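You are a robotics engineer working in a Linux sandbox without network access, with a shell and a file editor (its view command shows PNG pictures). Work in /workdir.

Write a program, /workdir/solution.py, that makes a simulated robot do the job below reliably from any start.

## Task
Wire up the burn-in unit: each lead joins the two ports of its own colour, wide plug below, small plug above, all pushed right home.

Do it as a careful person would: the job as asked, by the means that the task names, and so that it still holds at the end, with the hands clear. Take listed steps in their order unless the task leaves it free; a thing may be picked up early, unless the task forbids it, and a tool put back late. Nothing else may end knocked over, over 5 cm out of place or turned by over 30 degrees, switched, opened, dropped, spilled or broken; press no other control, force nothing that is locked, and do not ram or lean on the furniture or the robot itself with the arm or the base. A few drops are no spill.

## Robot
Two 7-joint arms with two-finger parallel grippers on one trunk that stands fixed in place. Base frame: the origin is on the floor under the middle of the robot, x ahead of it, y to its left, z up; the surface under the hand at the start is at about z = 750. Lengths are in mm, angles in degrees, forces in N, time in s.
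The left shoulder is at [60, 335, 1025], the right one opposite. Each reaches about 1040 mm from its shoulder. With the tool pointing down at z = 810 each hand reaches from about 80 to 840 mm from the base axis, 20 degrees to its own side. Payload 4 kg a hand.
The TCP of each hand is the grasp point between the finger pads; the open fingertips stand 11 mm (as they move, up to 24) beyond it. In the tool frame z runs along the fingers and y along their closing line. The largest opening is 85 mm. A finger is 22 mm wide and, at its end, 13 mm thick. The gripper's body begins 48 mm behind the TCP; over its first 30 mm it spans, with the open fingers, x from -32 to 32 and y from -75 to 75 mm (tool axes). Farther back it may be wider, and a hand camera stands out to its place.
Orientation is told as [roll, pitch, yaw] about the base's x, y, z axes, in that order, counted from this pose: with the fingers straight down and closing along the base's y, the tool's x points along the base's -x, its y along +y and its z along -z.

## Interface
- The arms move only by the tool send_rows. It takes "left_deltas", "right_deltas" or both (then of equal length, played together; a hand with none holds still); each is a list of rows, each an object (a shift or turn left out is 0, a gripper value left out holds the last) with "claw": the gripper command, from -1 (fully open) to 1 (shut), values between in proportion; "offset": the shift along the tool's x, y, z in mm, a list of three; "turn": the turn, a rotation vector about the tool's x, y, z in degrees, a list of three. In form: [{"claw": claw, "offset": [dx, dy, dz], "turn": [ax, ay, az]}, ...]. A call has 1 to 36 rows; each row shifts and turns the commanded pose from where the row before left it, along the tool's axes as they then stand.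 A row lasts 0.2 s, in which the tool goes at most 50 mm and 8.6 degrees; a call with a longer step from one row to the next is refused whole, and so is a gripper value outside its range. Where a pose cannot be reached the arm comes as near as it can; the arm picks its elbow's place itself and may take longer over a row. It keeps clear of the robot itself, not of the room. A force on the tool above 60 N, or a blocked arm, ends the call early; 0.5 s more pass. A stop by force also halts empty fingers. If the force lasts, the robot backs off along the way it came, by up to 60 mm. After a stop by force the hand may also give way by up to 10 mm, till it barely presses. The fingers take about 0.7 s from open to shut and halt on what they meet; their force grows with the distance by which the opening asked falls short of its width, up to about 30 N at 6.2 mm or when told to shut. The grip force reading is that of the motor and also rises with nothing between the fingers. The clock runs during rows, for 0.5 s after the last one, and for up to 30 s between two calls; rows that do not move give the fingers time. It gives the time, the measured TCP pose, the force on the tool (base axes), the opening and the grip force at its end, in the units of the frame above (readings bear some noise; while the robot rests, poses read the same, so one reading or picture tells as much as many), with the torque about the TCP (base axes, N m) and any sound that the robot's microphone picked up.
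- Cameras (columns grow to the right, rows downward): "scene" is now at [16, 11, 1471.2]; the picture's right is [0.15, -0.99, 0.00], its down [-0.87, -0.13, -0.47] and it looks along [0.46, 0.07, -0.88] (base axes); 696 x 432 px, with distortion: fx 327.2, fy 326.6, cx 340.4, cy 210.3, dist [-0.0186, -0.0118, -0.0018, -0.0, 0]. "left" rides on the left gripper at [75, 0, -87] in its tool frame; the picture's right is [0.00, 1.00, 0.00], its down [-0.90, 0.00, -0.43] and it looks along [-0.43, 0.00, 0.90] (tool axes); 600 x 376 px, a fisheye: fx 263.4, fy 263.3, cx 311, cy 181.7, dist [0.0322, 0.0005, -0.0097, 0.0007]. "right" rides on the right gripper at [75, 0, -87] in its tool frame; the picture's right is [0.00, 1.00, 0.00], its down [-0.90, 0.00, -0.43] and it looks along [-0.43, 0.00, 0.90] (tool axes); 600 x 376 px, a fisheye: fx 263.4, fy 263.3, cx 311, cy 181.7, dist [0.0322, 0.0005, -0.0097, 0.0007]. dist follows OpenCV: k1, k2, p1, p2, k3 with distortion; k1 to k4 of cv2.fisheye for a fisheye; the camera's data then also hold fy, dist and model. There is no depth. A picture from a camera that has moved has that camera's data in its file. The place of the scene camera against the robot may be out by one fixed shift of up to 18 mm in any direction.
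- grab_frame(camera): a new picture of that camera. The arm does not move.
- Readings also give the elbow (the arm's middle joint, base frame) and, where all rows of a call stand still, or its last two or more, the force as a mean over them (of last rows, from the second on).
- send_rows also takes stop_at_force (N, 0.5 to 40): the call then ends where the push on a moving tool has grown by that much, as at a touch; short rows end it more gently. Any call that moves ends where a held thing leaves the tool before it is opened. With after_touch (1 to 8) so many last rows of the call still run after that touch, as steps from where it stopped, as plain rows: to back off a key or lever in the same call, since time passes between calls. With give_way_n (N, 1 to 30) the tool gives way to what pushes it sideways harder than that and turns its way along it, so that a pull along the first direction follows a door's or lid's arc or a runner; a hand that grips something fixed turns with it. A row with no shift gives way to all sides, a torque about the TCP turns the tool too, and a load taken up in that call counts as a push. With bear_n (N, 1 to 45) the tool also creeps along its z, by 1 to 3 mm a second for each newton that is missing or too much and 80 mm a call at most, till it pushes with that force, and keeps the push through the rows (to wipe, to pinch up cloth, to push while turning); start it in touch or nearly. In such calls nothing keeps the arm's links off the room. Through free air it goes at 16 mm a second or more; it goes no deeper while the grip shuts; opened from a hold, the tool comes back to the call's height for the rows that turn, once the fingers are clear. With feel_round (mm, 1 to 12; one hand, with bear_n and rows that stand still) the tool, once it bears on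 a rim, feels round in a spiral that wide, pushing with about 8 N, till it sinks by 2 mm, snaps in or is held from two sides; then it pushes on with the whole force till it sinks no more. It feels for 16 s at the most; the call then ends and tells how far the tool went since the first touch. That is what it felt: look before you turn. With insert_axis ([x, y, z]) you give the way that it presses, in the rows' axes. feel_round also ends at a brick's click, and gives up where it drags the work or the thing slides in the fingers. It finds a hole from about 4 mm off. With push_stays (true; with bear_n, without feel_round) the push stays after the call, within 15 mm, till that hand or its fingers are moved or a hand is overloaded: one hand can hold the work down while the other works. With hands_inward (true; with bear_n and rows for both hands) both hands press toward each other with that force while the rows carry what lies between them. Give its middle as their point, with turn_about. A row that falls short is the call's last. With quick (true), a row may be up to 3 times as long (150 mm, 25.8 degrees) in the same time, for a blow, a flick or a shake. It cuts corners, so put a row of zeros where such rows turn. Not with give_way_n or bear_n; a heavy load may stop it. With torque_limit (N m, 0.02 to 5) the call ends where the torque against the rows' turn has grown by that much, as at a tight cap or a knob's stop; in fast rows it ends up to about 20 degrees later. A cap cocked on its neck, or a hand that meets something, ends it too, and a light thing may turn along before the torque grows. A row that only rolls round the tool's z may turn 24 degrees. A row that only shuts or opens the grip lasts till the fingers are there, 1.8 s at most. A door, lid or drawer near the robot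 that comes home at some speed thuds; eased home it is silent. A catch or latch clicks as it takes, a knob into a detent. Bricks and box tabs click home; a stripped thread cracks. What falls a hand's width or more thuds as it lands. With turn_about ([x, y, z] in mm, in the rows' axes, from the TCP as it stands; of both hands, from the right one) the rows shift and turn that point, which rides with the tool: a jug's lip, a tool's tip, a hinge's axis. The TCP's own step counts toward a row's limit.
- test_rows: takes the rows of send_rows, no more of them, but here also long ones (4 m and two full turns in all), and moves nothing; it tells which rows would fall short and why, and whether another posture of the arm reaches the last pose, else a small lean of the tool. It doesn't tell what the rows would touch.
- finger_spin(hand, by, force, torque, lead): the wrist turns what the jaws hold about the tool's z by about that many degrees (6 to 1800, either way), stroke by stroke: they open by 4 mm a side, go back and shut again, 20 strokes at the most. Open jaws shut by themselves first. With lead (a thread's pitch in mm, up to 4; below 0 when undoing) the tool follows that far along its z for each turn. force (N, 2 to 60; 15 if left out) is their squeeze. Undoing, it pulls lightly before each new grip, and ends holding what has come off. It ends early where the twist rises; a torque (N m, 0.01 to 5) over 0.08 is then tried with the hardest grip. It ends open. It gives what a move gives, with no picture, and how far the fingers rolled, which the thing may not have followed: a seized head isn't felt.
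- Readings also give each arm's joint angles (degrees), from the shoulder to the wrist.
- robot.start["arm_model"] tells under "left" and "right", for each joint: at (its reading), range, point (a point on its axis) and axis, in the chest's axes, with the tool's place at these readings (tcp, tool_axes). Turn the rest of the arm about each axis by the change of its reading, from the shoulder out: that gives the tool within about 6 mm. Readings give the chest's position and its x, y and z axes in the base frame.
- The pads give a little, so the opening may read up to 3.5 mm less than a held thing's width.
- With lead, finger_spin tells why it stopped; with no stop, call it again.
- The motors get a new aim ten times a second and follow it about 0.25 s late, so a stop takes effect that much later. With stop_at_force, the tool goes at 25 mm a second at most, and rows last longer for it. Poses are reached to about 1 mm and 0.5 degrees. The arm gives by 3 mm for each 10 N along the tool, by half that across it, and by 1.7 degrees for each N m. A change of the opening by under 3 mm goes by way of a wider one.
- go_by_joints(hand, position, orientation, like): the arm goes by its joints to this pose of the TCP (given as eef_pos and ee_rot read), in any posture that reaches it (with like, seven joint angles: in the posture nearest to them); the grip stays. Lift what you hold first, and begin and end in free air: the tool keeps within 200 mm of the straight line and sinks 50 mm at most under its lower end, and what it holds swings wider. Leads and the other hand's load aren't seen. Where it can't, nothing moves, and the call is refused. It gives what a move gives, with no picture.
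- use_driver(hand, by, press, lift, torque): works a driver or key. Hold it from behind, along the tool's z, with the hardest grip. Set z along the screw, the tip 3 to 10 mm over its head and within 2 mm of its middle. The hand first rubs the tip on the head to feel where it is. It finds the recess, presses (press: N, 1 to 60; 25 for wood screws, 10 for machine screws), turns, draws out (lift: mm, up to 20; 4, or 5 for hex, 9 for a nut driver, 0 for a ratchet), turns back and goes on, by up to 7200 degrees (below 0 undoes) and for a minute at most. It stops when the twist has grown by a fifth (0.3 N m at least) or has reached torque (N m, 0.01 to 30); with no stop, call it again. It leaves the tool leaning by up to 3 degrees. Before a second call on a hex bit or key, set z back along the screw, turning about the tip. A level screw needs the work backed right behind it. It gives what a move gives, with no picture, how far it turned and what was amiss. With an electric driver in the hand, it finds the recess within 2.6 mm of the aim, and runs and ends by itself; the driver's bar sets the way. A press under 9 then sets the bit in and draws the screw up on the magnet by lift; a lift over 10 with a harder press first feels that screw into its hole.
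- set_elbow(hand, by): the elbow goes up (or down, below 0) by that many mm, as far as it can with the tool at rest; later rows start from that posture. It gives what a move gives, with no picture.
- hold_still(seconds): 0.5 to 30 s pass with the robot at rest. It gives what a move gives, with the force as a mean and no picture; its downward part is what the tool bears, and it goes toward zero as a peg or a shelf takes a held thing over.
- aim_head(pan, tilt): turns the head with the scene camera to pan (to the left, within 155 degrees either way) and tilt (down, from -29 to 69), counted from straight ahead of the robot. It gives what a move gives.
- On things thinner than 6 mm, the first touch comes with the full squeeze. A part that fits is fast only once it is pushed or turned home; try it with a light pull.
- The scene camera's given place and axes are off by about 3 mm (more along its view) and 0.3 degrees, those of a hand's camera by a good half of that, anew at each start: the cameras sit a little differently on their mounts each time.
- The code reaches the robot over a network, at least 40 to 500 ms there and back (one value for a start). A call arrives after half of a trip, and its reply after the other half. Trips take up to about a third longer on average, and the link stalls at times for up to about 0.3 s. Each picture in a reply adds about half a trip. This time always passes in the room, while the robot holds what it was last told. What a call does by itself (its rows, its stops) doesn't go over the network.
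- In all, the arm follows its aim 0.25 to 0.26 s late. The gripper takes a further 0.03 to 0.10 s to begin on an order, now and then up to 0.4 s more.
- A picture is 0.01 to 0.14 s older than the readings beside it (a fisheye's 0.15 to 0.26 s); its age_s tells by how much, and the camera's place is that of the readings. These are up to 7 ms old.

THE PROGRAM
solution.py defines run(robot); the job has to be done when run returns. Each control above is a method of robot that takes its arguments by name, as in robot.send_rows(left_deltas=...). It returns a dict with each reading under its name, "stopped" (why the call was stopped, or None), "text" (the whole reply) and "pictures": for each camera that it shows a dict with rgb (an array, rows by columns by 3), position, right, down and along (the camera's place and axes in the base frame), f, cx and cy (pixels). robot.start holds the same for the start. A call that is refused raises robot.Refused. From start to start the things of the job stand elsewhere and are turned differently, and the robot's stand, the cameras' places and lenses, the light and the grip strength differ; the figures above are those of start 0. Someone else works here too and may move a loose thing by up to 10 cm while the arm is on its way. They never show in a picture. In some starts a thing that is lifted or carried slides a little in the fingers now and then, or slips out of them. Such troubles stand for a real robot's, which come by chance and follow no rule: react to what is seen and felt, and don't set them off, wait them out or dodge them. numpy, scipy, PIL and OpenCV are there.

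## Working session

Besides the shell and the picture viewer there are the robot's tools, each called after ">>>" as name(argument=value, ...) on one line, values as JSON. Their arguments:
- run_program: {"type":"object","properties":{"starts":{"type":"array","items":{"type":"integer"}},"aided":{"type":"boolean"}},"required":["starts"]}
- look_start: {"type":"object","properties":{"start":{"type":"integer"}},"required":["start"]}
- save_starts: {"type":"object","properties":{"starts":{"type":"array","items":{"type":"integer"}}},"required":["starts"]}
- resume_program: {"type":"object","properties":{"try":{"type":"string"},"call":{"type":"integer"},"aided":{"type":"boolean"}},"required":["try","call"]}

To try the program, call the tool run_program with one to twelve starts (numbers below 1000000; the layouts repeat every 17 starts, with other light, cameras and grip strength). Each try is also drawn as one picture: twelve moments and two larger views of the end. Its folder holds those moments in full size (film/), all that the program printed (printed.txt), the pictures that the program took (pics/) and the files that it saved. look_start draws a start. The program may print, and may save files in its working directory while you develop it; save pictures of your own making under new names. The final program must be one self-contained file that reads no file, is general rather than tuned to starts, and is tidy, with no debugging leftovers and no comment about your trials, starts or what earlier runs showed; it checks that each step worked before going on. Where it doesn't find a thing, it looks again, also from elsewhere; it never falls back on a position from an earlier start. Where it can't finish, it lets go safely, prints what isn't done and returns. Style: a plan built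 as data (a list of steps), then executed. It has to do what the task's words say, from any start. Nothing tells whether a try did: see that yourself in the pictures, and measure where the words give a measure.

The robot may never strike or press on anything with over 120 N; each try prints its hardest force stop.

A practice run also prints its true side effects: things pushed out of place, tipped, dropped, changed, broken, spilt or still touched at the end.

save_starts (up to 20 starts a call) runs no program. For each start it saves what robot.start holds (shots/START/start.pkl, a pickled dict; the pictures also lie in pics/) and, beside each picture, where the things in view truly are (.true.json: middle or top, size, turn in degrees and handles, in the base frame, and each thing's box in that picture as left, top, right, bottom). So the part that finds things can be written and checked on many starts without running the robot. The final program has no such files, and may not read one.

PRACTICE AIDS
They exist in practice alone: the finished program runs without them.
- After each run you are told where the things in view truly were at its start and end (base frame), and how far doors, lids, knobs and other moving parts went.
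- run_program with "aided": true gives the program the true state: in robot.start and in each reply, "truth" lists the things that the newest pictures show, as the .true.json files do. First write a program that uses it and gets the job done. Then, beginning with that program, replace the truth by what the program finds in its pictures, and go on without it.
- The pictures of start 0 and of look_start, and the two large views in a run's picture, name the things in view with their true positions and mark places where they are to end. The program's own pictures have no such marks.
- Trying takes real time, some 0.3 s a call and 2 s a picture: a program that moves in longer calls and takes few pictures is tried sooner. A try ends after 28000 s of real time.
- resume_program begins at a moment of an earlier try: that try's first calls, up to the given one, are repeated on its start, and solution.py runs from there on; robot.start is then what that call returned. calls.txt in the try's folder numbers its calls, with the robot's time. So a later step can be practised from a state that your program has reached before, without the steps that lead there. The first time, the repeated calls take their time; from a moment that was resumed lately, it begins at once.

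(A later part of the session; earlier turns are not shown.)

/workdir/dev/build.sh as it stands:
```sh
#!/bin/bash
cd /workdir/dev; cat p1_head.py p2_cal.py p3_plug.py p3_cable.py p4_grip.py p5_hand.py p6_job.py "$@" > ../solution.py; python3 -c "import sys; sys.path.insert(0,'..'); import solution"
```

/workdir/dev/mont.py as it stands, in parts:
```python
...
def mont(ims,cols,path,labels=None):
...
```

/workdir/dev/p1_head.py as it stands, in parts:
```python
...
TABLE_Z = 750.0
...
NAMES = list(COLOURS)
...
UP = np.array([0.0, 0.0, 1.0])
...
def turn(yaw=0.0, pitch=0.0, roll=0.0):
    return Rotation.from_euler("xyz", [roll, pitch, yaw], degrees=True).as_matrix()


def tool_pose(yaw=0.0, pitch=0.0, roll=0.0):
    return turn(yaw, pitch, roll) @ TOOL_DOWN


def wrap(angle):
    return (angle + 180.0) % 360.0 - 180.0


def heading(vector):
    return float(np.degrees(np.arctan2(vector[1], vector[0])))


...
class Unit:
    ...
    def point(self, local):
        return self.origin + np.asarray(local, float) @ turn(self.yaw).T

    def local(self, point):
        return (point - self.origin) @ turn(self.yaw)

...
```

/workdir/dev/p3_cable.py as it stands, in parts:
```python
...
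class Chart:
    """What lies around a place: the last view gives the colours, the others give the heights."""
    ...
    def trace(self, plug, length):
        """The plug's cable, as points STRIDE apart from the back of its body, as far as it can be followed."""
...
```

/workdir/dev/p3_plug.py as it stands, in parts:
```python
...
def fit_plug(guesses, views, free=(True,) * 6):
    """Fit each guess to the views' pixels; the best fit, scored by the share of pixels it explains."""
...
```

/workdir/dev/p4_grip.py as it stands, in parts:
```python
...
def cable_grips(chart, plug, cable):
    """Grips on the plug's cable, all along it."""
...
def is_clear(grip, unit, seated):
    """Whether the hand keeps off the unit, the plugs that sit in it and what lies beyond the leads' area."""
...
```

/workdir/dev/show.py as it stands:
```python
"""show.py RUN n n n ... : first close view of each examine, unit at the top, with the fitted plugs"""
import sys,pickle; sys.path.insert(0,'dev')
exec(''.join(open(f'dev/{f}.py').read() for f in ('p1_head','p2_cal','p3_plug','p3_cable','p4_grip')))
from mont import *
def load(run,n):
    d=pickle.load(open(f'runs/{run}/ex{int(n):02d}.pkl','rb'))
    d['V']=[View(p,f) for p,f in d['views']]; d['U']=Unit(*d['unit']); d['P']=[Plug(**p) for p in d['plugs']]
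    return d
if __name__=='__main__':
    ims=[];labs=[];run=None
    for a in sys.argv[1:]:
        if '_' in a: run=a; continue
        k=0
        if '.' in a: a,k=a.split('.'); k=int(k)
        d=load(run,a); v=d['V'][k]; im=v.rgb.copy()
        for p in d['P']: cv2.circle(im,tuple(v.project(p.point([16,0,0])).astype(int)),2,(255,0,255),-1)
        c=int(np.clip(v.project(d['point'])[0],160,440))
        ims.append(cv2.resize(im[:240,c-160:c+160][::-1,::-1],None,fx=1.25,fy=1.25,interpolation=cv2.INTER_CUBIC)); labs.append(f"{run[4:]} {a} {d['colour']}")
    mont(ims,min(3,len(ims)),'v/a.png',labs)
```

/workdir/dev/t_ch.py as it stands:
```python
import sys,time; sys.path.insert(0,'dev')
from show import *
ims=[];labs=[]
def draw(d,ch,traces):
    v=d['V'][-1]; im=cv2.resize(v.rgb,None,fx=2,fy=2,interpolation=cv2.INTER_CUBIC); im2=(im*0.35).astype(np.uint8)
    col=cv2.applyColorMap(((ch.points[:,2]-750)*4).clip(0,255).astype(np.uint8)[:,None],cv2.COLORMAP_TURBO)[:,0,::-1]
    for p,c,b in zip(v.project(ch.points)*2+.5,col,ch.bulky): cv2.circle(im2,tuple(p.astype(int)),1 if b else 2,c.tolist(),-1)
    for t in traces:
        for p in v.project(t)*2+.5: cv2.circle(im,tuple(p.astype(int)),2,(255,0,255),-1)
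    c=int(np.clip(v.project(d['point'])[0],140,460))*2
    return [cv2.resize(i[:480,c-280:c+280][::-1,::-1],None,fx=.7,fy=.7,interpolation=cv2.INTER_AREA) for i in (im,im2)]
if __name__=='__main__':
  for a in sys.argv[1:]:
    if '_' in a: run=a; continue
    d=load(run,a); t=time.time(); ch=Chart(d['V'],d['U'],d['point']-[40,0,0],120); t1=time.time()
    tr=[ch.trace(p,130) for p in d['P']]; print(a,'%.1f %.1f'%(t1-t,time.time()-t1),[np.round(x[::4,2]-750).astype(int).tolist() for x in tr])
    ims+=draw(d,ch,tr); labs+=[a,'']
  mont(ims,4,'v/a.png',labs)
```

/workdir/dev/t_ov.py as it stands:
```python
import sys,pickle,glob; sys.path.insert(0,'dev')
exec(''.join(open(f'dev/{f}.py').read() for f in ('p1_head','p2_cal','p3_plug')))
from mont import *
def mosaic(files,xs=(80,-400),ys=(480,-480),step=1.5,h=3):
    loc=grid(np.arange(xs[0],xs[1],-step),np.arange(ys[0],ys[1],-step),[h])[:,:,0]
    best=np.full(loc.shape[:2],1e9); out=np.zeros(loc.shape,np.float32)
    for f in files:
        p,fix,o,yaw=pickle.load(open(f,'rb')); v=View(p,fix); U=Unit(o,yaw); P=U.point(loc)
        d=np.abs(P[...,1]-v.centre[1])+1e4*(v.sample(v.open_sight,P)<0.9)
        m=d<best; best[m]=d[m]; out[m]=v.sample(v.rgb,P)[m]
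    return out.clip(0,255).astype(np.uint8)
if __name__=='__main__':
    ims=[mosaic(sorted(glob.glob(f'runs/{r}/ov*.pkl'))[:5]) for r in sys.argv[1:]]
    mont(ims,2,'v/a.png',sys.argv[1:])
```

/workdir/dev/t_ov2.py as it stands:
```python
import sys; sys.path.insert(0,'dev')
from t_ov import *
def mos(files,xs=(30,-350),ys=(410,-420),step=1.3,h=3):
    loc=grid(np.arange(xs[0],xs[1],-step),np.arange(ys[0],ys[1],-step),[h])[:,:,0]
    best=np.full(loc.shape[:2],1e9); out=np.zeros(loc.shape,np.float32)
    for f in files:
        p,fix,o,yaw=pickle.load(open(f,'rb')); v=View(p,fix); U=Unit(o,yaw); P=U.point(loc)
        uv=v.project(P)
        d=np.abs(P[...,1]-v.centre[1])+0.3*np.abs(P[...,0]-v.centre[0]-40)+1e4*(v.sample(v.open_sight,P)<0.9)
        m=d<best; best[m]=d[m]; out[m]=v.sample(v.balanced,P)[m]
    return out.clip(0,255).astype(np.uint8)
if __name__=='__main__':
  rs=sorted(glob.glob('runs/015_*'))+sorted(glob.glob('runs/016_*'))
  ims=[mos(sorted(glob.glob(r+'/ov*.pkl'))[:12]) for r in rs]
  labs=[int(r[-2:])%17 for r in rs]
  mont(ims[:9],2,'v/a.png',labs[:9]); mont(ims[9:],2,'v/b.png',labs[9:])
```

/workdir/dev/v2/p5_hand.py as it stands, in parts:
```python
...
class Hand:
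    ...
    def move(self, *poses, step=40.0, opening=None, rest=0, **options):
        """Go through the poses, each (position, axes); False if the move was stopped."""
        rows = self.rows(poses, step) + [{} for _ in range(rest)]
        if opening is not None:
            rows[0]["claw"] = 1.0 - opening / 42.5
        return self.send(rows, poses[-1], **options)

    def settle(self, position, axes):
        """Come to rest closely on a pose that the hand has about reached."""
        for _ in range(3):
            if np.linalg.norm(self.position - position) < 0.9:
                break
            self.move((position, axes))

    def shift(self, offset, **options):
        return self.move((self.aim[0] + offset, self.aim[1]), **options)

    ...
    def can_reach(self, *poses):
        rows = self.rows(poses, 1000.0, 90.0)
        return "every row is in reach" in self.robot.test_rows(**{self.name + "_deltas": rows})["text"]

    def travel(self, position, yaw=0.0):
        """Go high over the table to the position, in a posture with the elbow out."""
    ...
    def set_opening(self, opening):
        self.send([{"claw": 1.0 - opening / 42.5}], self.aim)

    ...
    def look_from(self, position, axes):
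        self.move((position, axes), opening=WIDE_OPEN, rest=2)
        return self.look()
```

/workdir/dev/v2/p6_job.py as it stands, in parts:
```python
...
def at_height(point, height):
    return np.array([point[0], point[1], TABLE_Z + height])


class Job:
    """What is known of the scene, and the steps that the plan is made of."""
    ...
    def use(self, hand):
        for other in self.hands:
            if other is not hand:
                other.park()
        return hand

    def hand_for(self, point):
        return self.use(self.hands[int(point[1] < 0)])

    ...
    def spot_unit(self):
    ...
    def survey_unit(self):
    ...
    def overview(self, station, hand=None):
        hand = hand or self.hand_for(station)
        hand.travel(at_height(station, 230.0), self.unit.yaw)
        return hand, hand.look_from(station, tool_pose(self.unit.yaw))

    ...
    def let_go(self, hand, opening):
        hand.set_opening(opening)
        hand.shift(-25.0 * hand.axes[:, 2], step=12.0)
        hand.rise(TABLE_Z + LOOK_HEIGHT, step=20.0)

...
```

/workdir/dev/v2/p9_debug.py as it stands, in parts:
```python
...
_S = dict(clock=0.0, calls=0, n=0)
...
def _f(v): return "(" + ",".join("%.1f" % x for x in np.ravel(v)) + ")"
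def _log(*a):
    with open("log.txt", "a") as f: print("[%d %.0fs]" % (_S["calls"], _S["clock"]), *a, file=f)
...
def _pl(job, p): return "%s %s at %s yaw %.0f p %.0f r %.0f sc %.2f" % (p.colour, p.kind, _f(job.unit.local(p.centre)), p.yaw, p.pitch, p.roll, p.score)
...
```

View /workdir/v/a.png

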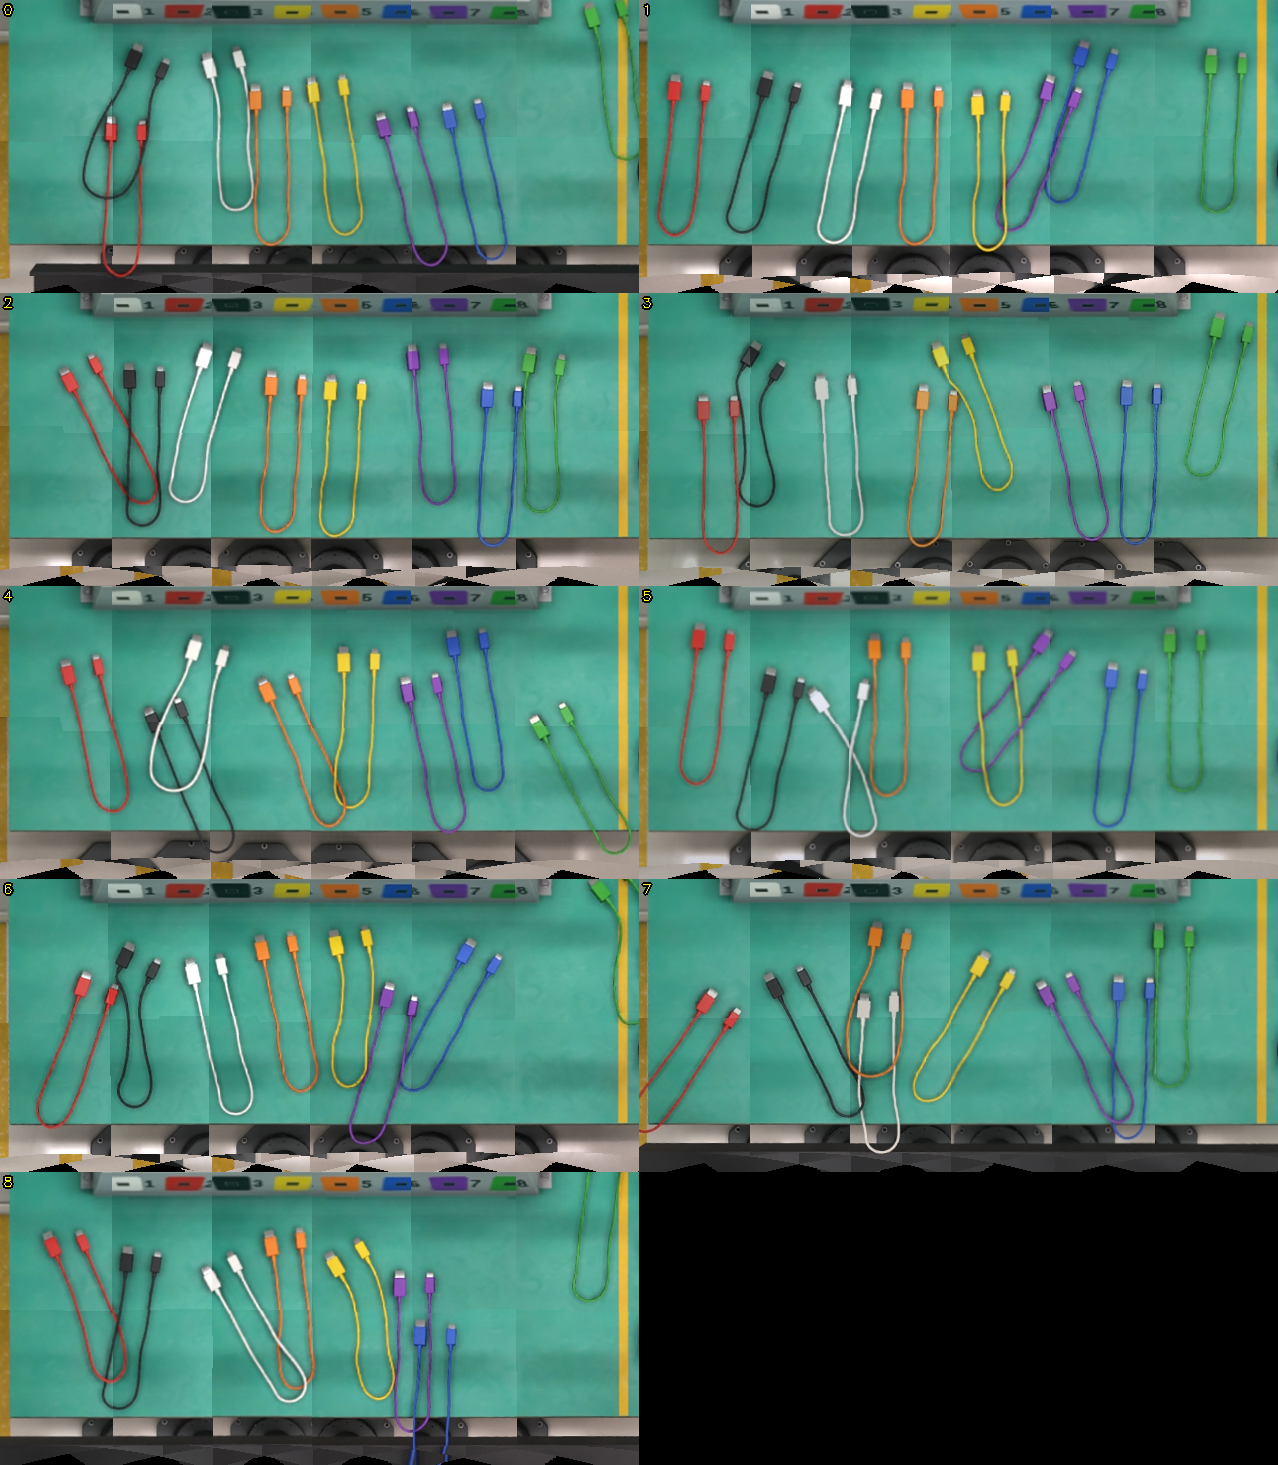

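```bash
cd /workdir; time python3 dev/t_gr.py 013_start4 $(seq 1 16)
```

```text
real	0m17.977s
user	0m17.396s
sys	0m0.826s
```

View /workdir/v/a.png

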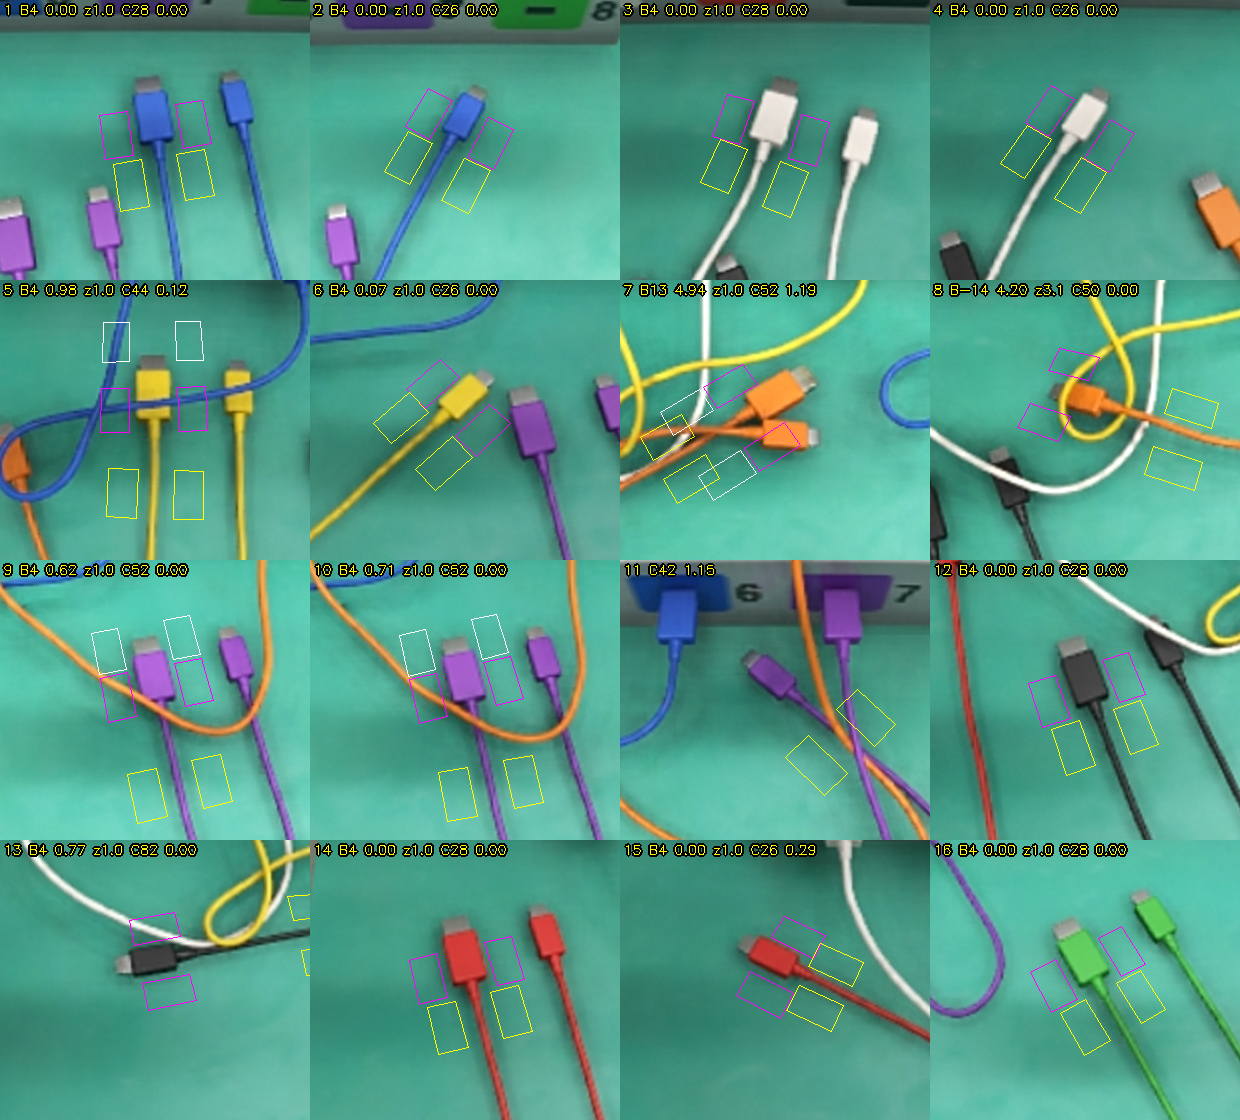

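```bash
cd /workdir; cat > dev/x5.py <<'EOF'

def _mosaic(job, tag):
    for hand, ys in ((job.hands[1], (-330.0, -190.0, -60.0)), (job.hands[0], (70.0, 200.0, 330.0))):
        job.use(hand).travel(job.unit.point([-100.0, ys[0], 230.0]), job.unit.yaw)
        for y in ys:
            v = hand.look_from(job.unit.point([-150.0, y, 210.0]), tool_pose(job.unit.yaw))
            _pickle.dump((v.picture, hand.fix, job.unit.origin, job.unit.yaw), open("%s%03d.pkl" % (tag, _S["calls"]), "wb"))

def _run(robot):
    job = Job(robot); U = None
    job.spot_unit(); job.survey_unit(); U = job.unit
    seen = {c: [] for c in NAMES}
    for y in (-330.0, -165.0, 0.0, 150.0, 300.0):
        _, view = job.overview(U.point([-75.0, y, 200.0]))
        for c in NAMES: seen[c] += job.spot([view], c, (-240, 100), (max(y - 120, -418), min(y + 110, 395)), [5])[:1]
    where = {c: max(p, key=lambda q: q.score) for c, p in seen.items() if p}
    for c, p in where.items(): _log(_pl(job, p))
    row = sorted(where, key=lambda c: -U.local(where[c].centre)[1])
    lanes = dict(zip(row, np.linspace(325, -305, 8)))
    mode = {540: "apex", 490: "leg", 640: "apex", 590: "drag"}[int(round(U.origin[0] / 10) * 10)]
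    if abs(U.origin[1] - 40) > 5 and mode == "apex": mode = "mixed"
    for n, c in enumerate([row[i] for i in (7, 6, 5, 4, 0, 1, 2, 3)]):
        m = mode if mode != "mixed" else ("apex", "leg")[n % 2]
        hand = job.hand_for(where[c].centre)
        x, y, _ = U.local(where[c].point([-85, 0, 0]))
        hand.travel(U.point([x + 70, y, 230]), U.yaw)
        views = [hand.look_from(U.point([x + dx, y + dy, 185.0]), tool_pose(U.yaw)) for dx, dy in ((80, 38), (80, -38), (20, 0))]
        px, py, _ = U.local(where[c].centre)
        guesses = job.spot(views, c, (px - 60, px + 60), (py - 70, py + 70), [5, 12])
        if not guesses: _log("none", c); continue
        plug = fit_plug([g for g in guesses if np.linalg.norm(g.centre - guesses[0].centre) < 16][:3], views)
        chart = Chart(views, U, U.point([x, y, 0]), 150.0); cable = chart.trace(plug, 260.0)
        _S["n"] += 1
        _pickle.dump(dict(views=[(v.picture, hand.fix) for v in views], colour=c, point=U.point([x, y, 0]), unit=(U.origin, U.yaw, U.slots), seated=set(), plugs=[vars(plug)]), open("ex%02d.pkl" % _S["n"], "wb"))
        want = 188.0 if m == "apex" else 140.0
        grips = sorted((g for g in cable_grips(chart, plug, cable) if is_clear(g, U, ())), key=lambda g: g.cost + abs(g.behind - want) / 60)
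        k = min(len(cable) - 1, 32); swing = wrap(U.yaw - heading(cable[0] - cable[k]))
        spot = U.point([-170.0, lanes[c] + (20 if plug.kind == "wide" else -20), 0])
        for g in grips[:24]:
            axes = turn(swing) @ g.axes; end = spot + turn(swing) @ (g.position - plug.centre); end[2] = TABLE_Z + 26
            if abs(heading(-axes[:, 0])) > 125: continue
            H = 200.0 if m != "drag" else 25.0
            path = [(end + f * U.inward + h * H * UP, axes) for f, h in ((150, 1.0), (90, 0.75), (28, 0.37), (0, 0.04), (0, 0))]
            if m == "drag": path = path[3:]
            if hand.can_reach((at_height(g.position, 135), g.axes), (g.position, g.axes), *path): break
            _log("   unreachable", _f(g.position), _f(end), "%.0f" % heading(-axes[:, 0]))
        else: continue
        hand.move((at_height(g.landing, 135), g.axes), opening=g.opening, rest=2)
        hand.move((g.landing + 12 * UP, g.axes), step=20.0); hand.settle(g.landing + 12 * UP, g.axes)
        hand.move((g.position, g.axes), step=3.0, stop_at_force=6.0); hand.set_opening(0.0)
        _log("ex%d" % _S["n"], m, _pl(job, plug), "len", len(cable) * 4, "behind %.0f cost %.2f" % (g.behind, g.cost), _f(U.local(g.position)), "yaw %.0f" % heading(-g.axes[:, 0]), "w %.1f" % hand.width, "end", _f(U.local(end)))
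        hand.shift(H * UP, step=15.0); hand.move(path[0], step=15.0)
        if n in (1, 5):
            robot.aim_head(pan=float(np.clip(heading(hand.position), -60, 60)), tilt=60); robot.hold_still(seconds=0.5); robot.grab_frame(camera="scene")
            import PIL.Image as I; I.fromarray(robot.grab_frame(camera="scene")["pictures"]["scene"]["rgb"]).save("hang%d.png" % n)
        _log("    carried w %.1f" % hand.width)
        hand.move(*path[1:], step=10.0); _log("    laid", _f(hand.position - end), "w %.1f" % hand.width, hand.stopped)
        job.let_go(hand, 16.0)
        v = hand.look_from(U.point([-190.0, lanes[c], 170.0]), tool_pose(U.yaw))
        _pickle.dump((v.picture, hand.fix, U.origin, U.yaw), open("laid%d.pkl" % n, "wb"))
    _mosaic(job, "mo")
EOF
python3 - <<'EOF'
s=open('/workdir/dev/p9_debug.py').read()
open('/workdir/dev/v2/p9_debug_v2.py','w').write(s)
EOF
dev/build.sh p9_debug.py x5.py
```

```text
(no output)
```

>>> run_program(starts=[4,5,8,11,0,12,9,1])

```text
start 4: the program ran to its end; ended at 443 s after 257 calls; force stops 0; side effects: none; picture: runs/017_start4/film.png
truly, at the start (base frame, mm): red test lead middle [455.0, 218.0, 752.0]; red wide plug middle [559.0, 263.0, 754.0], turned -77.0 degrees; red small plug middle [568.0, 224.0, 753.0], turned -77.0 degrees; black test lead middle [401.0, 92.0, 752.0]; black wide plug middle [497.0, 153.0, 754.0], turned -68.0 degrees; black small plug middle [512.0, 116.0, 753.0], turned -68.0 degrees; white test lead middle [479.0, 112.0, 755.0]; white wide plug middle [590.0, 99.0, 754.0], turned -107.0 degrees; white small plug middle [579.0, 61.0, 753.0], turned -107.0 degrees; orange test lead middle [436.0, -56.0, 753.0]; orange wide plug middle [535.0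, 5.0, 754.0], turned -66.0 degrees; orange small plug middle [543.0, -31.0, 753.0], turned -69.0 degrees; yellow test lead middle [464.0, -111.0, 753.0]; yellow wide plug middle [575.0, -96.0, 754.0], turned -89.0 degrees; yellow small plug middle [575.0, -136.0, 753.0], turned -92.0 degrees; purple test lead middle [431.0, -221.0, 752.0]
truly, at the end (base frame, mm): red test lead middle [338.0, 298.0, 741.0]; red wide plug middle [459.0, 308.0, 758.0], turned -81.0 degrees; red small plug middle [401.0, 209.0, 757.0], turned 142.0 degrees; black test lead middle [343.0, 142.0, 748.0]; black wide plug middle [445.0, 126.0, 754.0], turned 105.0 degrees; black small plug middle [459.0, 151.0, 754.0], turned 85.0 degrees; white test lead middle [481.0, 123.0, 754.0]; white wide plug middle [591.0, 99.0, 754.0], turned -109.0 degrees; white small plug middle [575.0, 62.0, 753.0], turned -112.0 degrees; orange test lead middle [356.0, -39.0, 760.0]; orange wide plug middle [466.0, -26.0, 758.0], turned -151.0 degrees; orange small plug middle [465.0, -42.0, 757.0], turned -5.0 degrees; yellow test lead middle [437.0, -52.0, 756.0]; yellow wide plug middle [499.0, -92.0, 754.0], turned 61.0 degrees; yellow small plug middle [544.0, -142.0, 753.0], turned 58.0 degrees; purple test lead middle [364.0, -168.0, 758.0]

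start 5: the program ran to its end; ended at 376 s after 258 calls; force stops 0; side effects: none; picture: runs/017_start5/film.png
truly, at the start (base frame, mm): red test lead middle [392.0, 367.0, 752.0]; red wide plug middle [505.0, 373.0, 754.0], turned -97.0 degrees; red small plug middle [500.0, 333.0, 753.0], turned -97.0 degrees; black test lead middle [334.0, 287.0, 752.0]; black wide plug middle [447.0, 281.0, 754.0], turned -103.0 degrees; black small plug middle [438.0, 242.0, 753.0], turned -103.0 degrees; white test lead middle [326.0, 170.0, 753.0]; white wide plug middle [423.0, 218.0, 754.0], turned 125.0 degrees; white small plug middle [436.0, 158.0, 755.0], turned 79.0 degrees; orange test lead middle [379.0, 125.0, 752.0]; orange wide plug middle [491.0, 144.0, 754.0], turned -90.0 degrees; orange small plug middle [489.0, 104.0, 753.0], turned -90.0 degrees; yellow test lead middle [367.0, -21.0, 754.0]; yellow wide plug middle [476.0, 9.0, 754.0], turned -90.0 degrees; yellow small plug middle [480.0, -34.0, 754.0], turned -83.0 degrees; purple test lead middle [397.0, -25.0, 753.0]
truly, at the end (base frame, mm): red test lead middle [392.0, 367.0, 752.0]; red wide plug middle [505.0, 373.0, 754.0], turned -97.0 degrees; red small plug middle [500.0, 333.0, 753.0], turned -97.0 degrees; black test lead middle [334.0, 287.0, 752.0]; black wide plug middle [447.0, 281.0, 754.0], turned -103.0 degrees; black small plug middle [438.0, 242.0, 753.0], turned -103.0 degrees; white test lead middle [326.0, 170.0, 753.0]; white wide plug middle [423.0, 218.0, 754.0], turned 125.0 degrees; white small plug middle [436.0, 157.0, 755.0], turned 79.0 degrees; orange test lead middle [257.0, 87.0, 750.0]; orange wide plug middle [366.0, 131.0,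 754.0], turned -79.0 degrees; orange small plug middle [367.0, 37.0, 753.0], turned -101.0 degrees; yellow test lead middle [258.0, 46.0, 748.0]; yellow wide plug middle [334.0, -6.0, 755.0], turned 112.0 degrees; yellow small plug middle [389.0, 95.0, 753.0], turned 98.0 degrees; purple test lead middle [275.0, -84.0, 752.0]

start 8: the program ran to its end; ended at 440 s after 246 calls; force stops 0; side effects: burn white lead is still touched; burn blue lead is still touched; picture: runs/017_start8/film.png
truly, at the start (base frame, mm): red test lead middle [325.0, 275.0, 753.0]; red wide plug middle [427.0, 334.0, 754.0], turned -66.0 degrees; red small plug middle [431.0, 294.0, 753.0], turned -68.0 degrees; black test lead middle [294.0, 235.0, 753.0]; black wide plug middle [406.0, 236.0, 754.0], turned -96.0 degrees; black small plug middle [403.0, 198.0, 753.0], turned -99.0 degrees; white test lead middle [296.0, 57.0, 753.0]; white wide plug middle [382.0, 127.0, 754.0], turned -61.0 degrees; white small plug middle [404.0, 97.0, 753.0], turned -63.0 degrees; orange test lead middle [320.0, 19.0, 752.0]; orange wide plug middle [427.0, 49.0, 754.0], turned -80.0 degrees; orange small plug middle [434.0, 11.0, 753.0], turned -84.0 degrees; yellow test lead middle [307.0, -83.0, 752.0]; yellow wide plug middle [402.0, -34.0, 754.0], turned -60.0 degrees; yellow small plug middle [422.0, -68.0, 753.0], turned -60.0 degrees; purple test lead middle [264.0, -136.0, 752.0]
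truly, at the end (base frame, mm): red test lead middle [325.0, 275.0, 753.0]; red wide plug middle [427.0, 334.0, 754.0], turned -66.0 degrees; red small plug middle [431.0, 294.0, 753.0], turned -68.0 degrees; black test lead middle [294.0, 235.0, 753.0]; black wide plug middle [406.0, 236.0, 754.0], turned -96.0 degrees; black small plug middle [403.0, 198.0, 753.0], turned -99.0 degrees; white test lead middle [219.0, 140.0, 750.0]; white wide plug middle [326.0, 167.0, 754.0], turned -91.0 degrees; white small plug middle [331.0, 91.0, 753.0], turned -109.0 degrees; orange test lead middle [228.0, 26.0, 759.0]; orange wide plug middle [348.0, 33.0, 758.0], turned 36.0 degrees; orange small plug middle [331.0, 17.0, 756.0], turned 41.0 degrees; yellow test lead middle [227.0, -44.0, 751.0]; yellow wide plug middle [326.0, -22.0, 754.0], turned -71.0 degrees; yellow small plug middle [347.0, -65.0, 753.0], turned -89.0 degrees; purple test lead middle [251.0, -174.0, 756.0]

start 11: the program ran to its end; ended at 439 s after 267 calls; force stops 0; side effects: burn orange lead is still touched; burn yellow lead is still touched; burn blue lead is still touched; picture: runs/017_start11/film.png
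truly, at the start (base frame, mm): red test lead middle [318.0, 389.0, 752.0]; red wide plug middle [429.0, 409.0, 754.0], turned -90.0 degrees; red small plug middle [429.0, 369.0, 753.0], turned -90.0 degrees; black test lead middle [273.0, 247.0, 754.0]; black wide plug middle [363.0, 316.0, 754.0], turned -63.0 degrees; black small plug middle [382.0, 280.0, 754.0], turned -63.0 degrees; white test lead middle [336.0, 281.0, 752.0]; white wide plug middle [449.0, 294.0, 754.0], turned -92.0 degrees; white small plug middle [446.0, 254.0, 753.0], turned -93.0 degrees; orange test lead middle [304.0, 191.0, 752.0]; orange wide plug middle [415.0, 164.0, 754.0], turned -111.0 degrees; orange small plug middle [397.0, 128.0, 753.0], turned -116.0 degrees; yellow test lead middle [282.0, 79.0, 752.0]; yellow wide plug middle [395.0, 77.0, 754.0], turned -101.0 degrees; yellow small plug middle [388.0, 38.0, 753.0], turned -101.0 degrees; purple test lead middle [303.0, -83.0, 752.0]
truly, at the end (base frame, mm): red test lead middle [318.0, 389.0, 752.0]; red wide plug middle [429.0, 409.0, 754.0], turned -90.0 degrees; red small plug middle [429.0, 369.0, 753.0], turned -90.0 degrees; black test lead middle [266.0, 261.0, 754.0]; black wide plug middle [363.0, 317.0, 754.0], turned -65.0 degrees; black small plug middle [378.0, 280.0, 754.0], turned -71.0 degrees; white test lead middle [336.0, 281.0, 752.0]; white wide plug middle [449.0, 294.0, 754.0], turned -92.0 degrees; white small plug middle [446.0, 254.0, 753.0], turned -93.0 degrees; orange test lead middle [216.0, 160.0, 750.0]; orange wide plug middle [322.0, 172.0, 754.0], turned -90.0 degrees; orange small plug middle [331.0, 158.0, 753.0], turned -88.0 degrees; yellow test lead middle [213.0, 41.0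, 750.0]; yellow wide plug middle [327.0, 57.0, 754.0], turned -82.0 degrees; yellow small plug middle [321.0, 22.0, 753.0], turned -95.0 degrees; purple test lead middle [221.0, -54.0, 751.0]

start 0: the program ran to its end; ended at 402 s after 243 calls; force stops 0; side effects: burn orange lead is still touched; burn purple lead is still touched; burn blue lead is still touched; picture: runs/017_start0/film.png
truly, at the start (base frame, mm): red test lead middle [240.0, 340.0, 752.0]; red wide plug middle [352.0, 356.0, 754.0], turned -92.0 degrees; red small plug middle [351.0, 316.0, 753.0], turned -92.0 degrees; black test lead middle [335.0, 345.0, 754.0]; black wide plug middle [447.0, 325.0, 754.0], turned -113.0 degrees; black small plug middle [431.0, 289.0, 753.0], turned -113.0 degrees; white test lead middle [331.0, 196.0, 752.0]; white wide plug middle [435.0, 229.0, 754.0], turned -75.0 degrees; white small plug middle [446.0, 190.0, 753.0], turned -75.0 degrees; orange test lead middle [284.0, 146.0, 752.0]; orange wide plug middle [395.0, 168.0, 754.0], turned -89.0 degrees; orange small plug middle [396.0, 128.0, 753.0], turned -89.0 degrees; yellow test lead middle [296.0, 58.0, 752.0]; yellow wide plug middle [404.0, 94.0, 754.0], turned -82.0 degrees; yellow small plug middle [410.0, 54.0, 753.0], turned -82.0 degrees; purple test lead middle [256.0, -46.0, 752.0]
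truly, at the end (base frame, mm): red test lead middle [240.0, 340.0, 752.0]; red wide plug middle [352.0, 356.0, 754.0], turned -92.0 degrees; red small plug middle [351.0, 316.0, 753.0], turned -92.0 degrees; black test lead middle [335.0, 345.0, 754.0]; black wide plug middle [447.0, 325.0, 754.0], turned -113.0 degrees; black small plug middle [431.0, 289.0, 753.0], turned -113.0 degrees; white test lead middle [331.0, 196.0, 752.0]; white wide plug middle [435.0, 229.0, 754.0], turned -75.0 degrees; white small plug middle [446.0, 190.0, 753.0], turned -75.0 degrees; orange test lead middle [219.0, 127.0, 759.0]; orange wide plug middle [333.0, 145.0, 758.0], turned 39.0 degrees; orange small plug middle [326.0, 118.0, 756.0], turned 47.0 degrees; yellow test lead middle [225.0, 37.0, 759.0]; yellow wide plug middle [341.0, 61.0, 758.0], turned 48.0 degrees; yellow small plug middle [330.0, 32.0, 756.0], turned 55.0 degrees; purple test lead middle [209.0, -33.0, 750.0]

start 12: the program ran to its end; ended at 443 s after 272 calls; force stops 0; side effects: burn yellow lead is still touched; picture: runs/017_start12/film.png
truly, at the start (base frame, mm): red test lead middle [300.0, 234.0, 752.0]; red wide plug middle [410.0, 261.0, 754.0], turned -86.0 degrees; red small plug middle [413.0, 221.0, 753.0], turned -86.0 degrees; black test lead middle [379.0, 285.0, 753.0]; black wide plug middle [492.0, 278.0, 754.0], turned -106.0 degrees; black small plug middle [481.0, 240.0, 753.0], turned -106.0 degrees; white test lead middle [313.0, 132.0, 752.0]; white wide plug middle [415.0, 182.0, 754.0], turned -74.0 degrees; white small plug middle [426.0, 144.0, 753.0], turned -74.0 degrees; orange test lead middle [375.0, 53.0, 752.0]; orange wide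 plug middle [479.0, 98.0, 754.0], turned -77.0 degrees; orange small plug middle [488.0, 59.0, 753.0], turned -77.0 degrees; yellow test lead middle [366.0, -18.0, 752.0]; yellow wide plug middle [477.0, 3.0, 754.0], turned -89.0 degrees; yellow small plug middle [478.0, -37.0, 753.0], turned -89.0 degrees; purple test lead middle [377.0, -134.0, 752.0]
truly, at the end (base frame, mm): red test lead middle [300.0, 234.0, 752.0]; red wide plug middle [410.0, 261.0, 754.0], turned -86.0 degrees; red small plug middle [413.0, 221.0, 753.0], turned -86.0 degrees; black test lead middle [379.0, 285.0, 753.0]; black wide plug middle [492.0, 278.0, 754.0], turned -106.0 degrees; black small plug middle [481.0, 240.0, 753.0], turned -106.0 degrees; white test lead middle [263.0, 152.0, 757.0]; white wide plug middle [376.0, 133.0, 758.0], turned 40.0 degrees; white small plug middle [371.0, 154.0, 756.0], turned 48.0 degrees; orange test lead middle [242.0, 117.0, 749.0]; orange wide plug middle [363.0, 122.0, 754.0], turned -102.0 degrees; orange small plug middle [330.0, 46.0, 754.0], turned -119.0 degrees; yellow test lead middle [235.0, -39.0, 743.0]; yellow wide plug middle [332.0, 6.0, 754.0], turned 112.0 degrees; yellow small plug middle [347.0, -48.0, 753.0], turned 86.0 degrees; purple test lead middle [246.0, -118.0, 750.0]

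start 9: the program ran to its end; ended at 400 s after 258 calls; force stops 0; side effects: none; picture: runs/017_start9/film.png
truly, at the start (base frame, mm): red test lead middle [429.0, 263.0, 752.0]; red wide plug middle [539.0, 289.0, 754.0], turned -87.0 degrees; red small plug middle [541.0, 249.0, 753.0], turned -87.0 degrees; black test lead middle [431.0, 187.0, 752.0]; black wide plug middle [542.0, 211.0, 754.0], turned -88.0 degrees; black small plug middle [544.0, 171.0, 753.0], turned -88.0 degrees; white test lead middle [403.0, 121.0, 752.0]; white wide plug middle [513.0, 93.0, 754.0], turned -114.0 degrees; white small plug middle [497.0, 56.0, 753.0], turned -114.0 degrees; orange test lead middle [377.0, -76.0, 753.0]; orange wide plug middle [478.0, -26.0, 754.0], turned -72.0 degrees; orange small plug middle [488.0, -55.0, 754.0], turned -72.0 degrees; yellow test lead middle [437.0, -109.0, 753.0]; yellow wide plug middle [548.0, -93.0, 754.0], turned -91.0 degrees; yellow small plug middle [548.0, -133.0, 753.0], turned -91.0 degrees; purple test lead middle [445.0, -189.0, 752.0]
truly, at the end (base frame, mm): red test lead middle [317.0, 265.0, 751.0]; red wide plug middle [434.0, 281.0, 754.0], turned -89.0 degrees; red small plug middle [422.0, 244.0, 753.0], turned -90.0 degrees; black test lead middle [318.0, 180.0, 751.0]; black wide plug middle [424.0, 203.0, 754.0], turned -85.0 degrees; black small plug middle [435.0, 175.0, 753.0], turned -89.0 degrees; white test lead middle [319.0, 84.0, 751.0]; white wide plug middle [424.0, 105.0, 754.0], turned -89.0 degrees; white small plug middle [436.0, 70.0, 753.0], turned -91.0 degrees; orange test lead middle [328.0, -18.0, 752.0]; orange wide plug middle [422.0, -13.0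, 754.0], turned -110.0 degrees; orange small plug middle [451.0, -52.0, 753.0], turned -101.0 degrees; yellow test lead middle [325.0, -75.0, 752.0]; yellow wide plug middle [438.0, -93.0, 754.0], turned -107.0 degrees; yellow small plug middle [425.0, -121.0, 753.0], turned -102.0 degrees; purple test lead middle [320.0, -186.0, 751.0]

start 1: the program ran to its end; ended at 371 s after 252 calls; force stops 0; side effects: none; picture: runs/017_start1/film.png
truly, at the start (base frame, mm): red test lead middle [343.0, 346.0, 752.0]; red wide plug middle [456.0, 354.0, 754.0], turned -96.0 degrees; red small plug middle [452.0, 314.0, 753.0], turned -96.0 degrees; black test lead middle [348.0, 247.0, 752.0]; black wide plug middle [461.0, 236.0, 754.0], turned -106.0 degrees; black small plug middle [450.0, 197.0, 753.0], turned -106.0 degrees; white test lead middle [336.0, 134.0, 752.0]; white wide plug middle [450.0, 131.0, 754.0], turned -101.0 degrees; white small plug middle [442.0, 92.0, 753.0], turned -101.0 degrees; orange test lead middle [334.0, 36.0, 752.0]; orange wide plug middle [447.0, 52.0, 754.0], turned -92.0 degrees; orange small plug middle [445.0, 12.0, 753.0], turned -92.0 degrees; yellow test lead middle [327.0, -56.0, 753.0]; yellow wide plug middle [437.0, -40.0, 754.0], turned -89.0 degrees; yellow small plug middle [439.0, -76.0, 753.0], turned -94.0 degrees; purple test lead middle [346.0, -109.0, 753.0]
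truly, at the end (base frame, mm): red test lead middle [343.0, 346.0, 752.0]; red wide plug middle [456.0, 354.0, 754.0], turned -96.0 degrees; red small plug middle [452.0, 314.0, 753.0], turned -96.0 degrees; black test lead middle [348.0, 247.0, 752.0]; black wide plug middle [461.0, 236.0, 754.0], turned -106.0 degrees; black small plug middle [450.0, 197.0, 753.0], turned -106.0 degrees; white test lead middle [257.0, 34.0, 750.0]; white wide plug middle [333.0, 123.0, 754.0], turned -45.0 degrees; white small plug middle [354.0, 87.0, 753.0], turned -53.0 degrees; orange test lead middle [329.0, 25.0, 754.0]; orange wide plug middle [446.0, 50.0, 754.0], turned -88.0 degrees; orange small plug middle [435.0, -6.0, 753.0], turned -91.0 degrees; yellow test lead middle [268.0, -68.0, 752.0]; yellow wide plug middle [379.0, -44.0, 754.0], turned 99.0 degrees; yellow small plug middle [374.0, -67.0, 754.0], turned 87.0 degrees; purple test lead middle [262.0, -151.0, 751.0]
```

```bash
cd /workdir; for s in 4 9 0; do echo == $s; grep -v unreachable runs/017_start$s/log.txt | tail -n +10 | cut -c1-190; grep unreach runs/017_start$s/log.txt | awk 'NR%12==1' | cut -c1-100; done
cat > dev/t_mo.py <<'EOF'
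import sys; sys.path.insert(0,'dev')
from t_ov2 import *
rs=[f'runs/{a}' for a in sys.argv[2:]]
mont([mos(sorted(glob.glob(r+'/'+sys.argv[1]+'*.pkl')),xs=(0,-350)) for r in rs],2,'v/a.png',[r[5:] for r in rs])
EOF
python3 dev/t_mo.py mo 017_start4 017_start5 017_start8 017_start11 017_start0 017_start12 017_start9 017_start1
```

```text
== 4
[68 134s] ex1 apex green wide at (-157.5,-292.2,3.6) yaw 28 p 1 r -5 sc 0.74 len 264 behind 124 cost 0.00 (-266.1,-348.2,24.4) yaw 28 w 2.0 end (-292.3,-285.1,26.0)
[70 140s]     carried w 1.8
[71 145s]     laid (-0.5,-0.1,0.6) w 1.8 None
[89 168s] ex2 leg blue wide at (-49.5,-178.9,3.8) yaw 9 p 2 r 1 sc 0.82 len 264 behind 124 cost 0.07 (-170.1,-196.2,24.4) yaw 13 w 0.7 end (-291.8,-194.5,26.0)
[95 173s]     carried w 0.7
[96 182s]     laid (-0.3,1.1,1.0) w 0.7 None
[116 205s] ex3 apex purple wide at (-109.5,-119.0,3.9) yaw 12 p 2 r 2 sc 0.84 len 264 behind 164 cost 0.00 (-268.5,-145.4,24.4) yaw 19 w 1.7 end (-331.2,-106.6,26.0)
[118 211s]     carried w 1.7
[119 217s]     laid (-0.6,-0.5,0.7) w 1.0 None
[138 240s] ex4 leg yellow wide at (-71.3,-35.7,5.3) yaw 2 p 2 r 5 sc 0.90 len 264 behind 100 cost 0.00 (-169.2,-33.7,24.4) yaw -10 w 2.3 end (-267.8,-21.5,26.0)
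[140 245s]     carried w 2.3
[141 251s]     laid (0.1,0.4,2.4) w 2.3 None
[161 283s] ex5 apex red wide at (-86.4,321.2,4.8) yaw 14 p 1 r 3 sc 0.89 len 264 behind 188 cost 0.00 (-260.4,270.5,24.4) yaw 69 w 2.1 end (-350.8,332.1,26.0)
[163 289s]     carried w 2.1
[164 295s]     laid (-0.3,-0.1,0.8) w 2.1 None
[183 320s] ex6 leg black small at (-131.0,174.5,3.7) yaw 22 p 1 r 1 sc 0.60 len 264 behind 138 cost 0.00 (-257.0,121.7,24.4) yaw 28 w 1.9 end (-306.6,214.9,26.0)
[189 326s]     carried w 1.5
[190 335s]     laid (-0.9,-0.4,0.4) w 1.5 None
[209 359s] ex7 apex white small at (-65.3,122.3,3.0) yaw -23 p 2 r -1 sc 0.85 len 264 behind 186 cost 0.41 (-229.1,194.8,24.4) yaw -76 w 0.2 end (-348.2,142.9,26.0)
[211 364s]     carried w 0.2
[212 370s]     laid (-0.1,0.8,0.7) w 0.2 None
[233 402s] ex8 leg orange small at (-102.9,25.7,5.3) yaw 24 p 2 r 6 sc 0.87 len 264 behind 122 cost 0.07 (-213.3,-21.6,24.4) yaw 16 w 1.5 end (-290.0,32.9,26.0)
[235 408s]     carried w 1.5
[236 414s]     laid (-0.9,-0.1,1.2) w 1.5 None
== 9
[68 134s] ex1 drag green wide at (52.3,-345.5,2.1) yaw -16 p -0 r 2 sc 0.74 len 264 behind 140 cost 0.00 (-80.6,-305.0,24.4) yaw -16 w 1.4 end (-308.9,-285.3,26.0)
[70 140s]     carried w 1.4
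[71 141s]     laid (2.4,1.4,1.8) w 1.4 None
[89 166s] ex2 drag blue wide at (-65.6,-205.2,4.1) yaw 9 p 1 r 1 sc 0.80 len 264 behind 140 cost 0.00 (-201.8,-225.4,24.4) yaw 10 w 1.5 end (-307.7,-195.0,26.0)
[95 169s]     carried w 1.5
[96 173s]     laid (-0.0,0.6,-0.6) w 1.5 None
[117 200s] ex3 drag purple wide at (-37.8,-109.3,4.1) yaw -0 p 1 r -1 sc 0.85 len 264 behind 140 cost 0.00 (-175.3,-105.4,24.4) yaw -1 w 1.6 end (-307.6,-105.5,26.0)
[119 203s]     carried w 1.2
[120 204s]     laid (-0.1,-0.2,-0.8) w 1.2 None
[140 230s] ex4 drag yellow small at (-46.1,-72.8,4.6) yaw -1 p 1 r 3 sc 0.90 len 252 behind 138 cost 0.00 (-182.0,-67.5,24.4) yaw -1 w 2.0 end (-306.1,-55.2,26.0)
[142 234s]     carried w 2.0
[143 234s]     laid (-0.5,0.4,0.2) w 2.0 None
[162 265s] ex5 drag red small at (-52.0,309.5,4.4) yaw 4 p 3 r 8 sc 0.88 len 264 behind 138 cost 0.00 (-187.6,300.7,24.4) yaw -0 w 2.0 end (-305.8,305.4,26.0)
[164 268s]     carried w 2.0
[165 269s]     laid (-0.8,-0.3,-0.3) w 2.0 None
[184 294s] ex6 drag black wide at (-52.0,271.4,4.0) yaw 2 p 1 r 1 sc 0.76 len 264 behind 140 cost 0.00 (-190.0,267.2,24.4) yaw 3 w 1.5 end (-308.0,254.8,26.0)
[190 298s]     carried w 1.3
[191 302s]     laid (-0.7,0.3,-0.9) w 1.3 None
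[209 327s] ex7 drag white wide at (-80.1,155.1,2.3) yaw -24 p 1 r 0 sc 0.89 len 264 behind 132 cost 0.07 (-199.2,209.5,24.4) yaw -24 w 1.2 end (-300.9,164.5,26.0)
[211 330s]     carried w 1.2
[212 331s]     laid (0.1,0.3,0.0) w 1.5 None
[233 364s] ex8 drag orange wide at (-115.9,33.6,4.4) yaw 18 p 1 r 3 sc 0.89 len 264 behind 132 cost 0.00 (-240.9,0.5,24.4) yaw 13 w 1.6 end (-299.3,74.2,26.0)
[235 367s]     carried w 1.6
[236 368s]     laid (-0.2,0.6,0.1) w 1.6 None
== 0
[89 166s] ex2 leg blue small at (-114.5,-213.8,4.5) yaw 13 p 3 r 8 sc 0.76 len 264 behind 138 cost 0.00 (-246.8,-244.5,24.4) yaw 15 w 2.3 end (-305.8,-234.3,26.0)
[95 171s]     carried w 2.3
[96 183s]     laid (1.4,3.0,0.8) w 2.3 None
[115 212s] ex3 leg purple wide at (-136.7,-89.2,3.8) yaw 15 p 1 r -3 sc 0.85 len 264 behind 132 cost 0.00 (-262.6,-120.7,24.4) yaw 11 w 2.5 end (-299.8,-105.7,26.0)
[117 218s]     carried w 1.8
[118 224s]     laid (-0.7,-0.3,-0.6) w 1.8 None
[137 260s] ex4 leg yellow small at (-83.2,-37.1,4.5) yaw 8 p 2 r 1 sc 0.87 len 264 behind 138 cost 0.00 (-217.9,-56.4,24.4) yaw 8 w 2.5 end (-306.1,-55.1,26.0)
[139 265s]     carried w 2.5
[140 271s]     laid (0.5,-1.6,0.9) w 2.5 None
[218 351s] ex8 leg orange small at (-97.2,37.2,3.0) yaw 1 p 1 r 1 sc 0.88 len 264 behind 138 cost 0.00 (-234.1,33.6,24.4) yaw 1 w 1.5 end (-307.0,35.0,26.0)
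[220 357s]     carried w 1.5
[221 363s]     laid (-0.2,0.1,0.0) w 1.3 None
[64 136s]    unreachable (353.2,-292.4,774.4) (174.5,-197.0,776.0) 3
[154 290s]    unreachable (220.0,317.3,774.4) (192.8,395.2,776.0) -2
[174 306s]    unreachable (319.2,385.2,774.4) (183.2,344.8,776.0) 10
[194 323s]    unreachable (295.4,214.7,774.4) (183.2,252.3,776.0) 1
```

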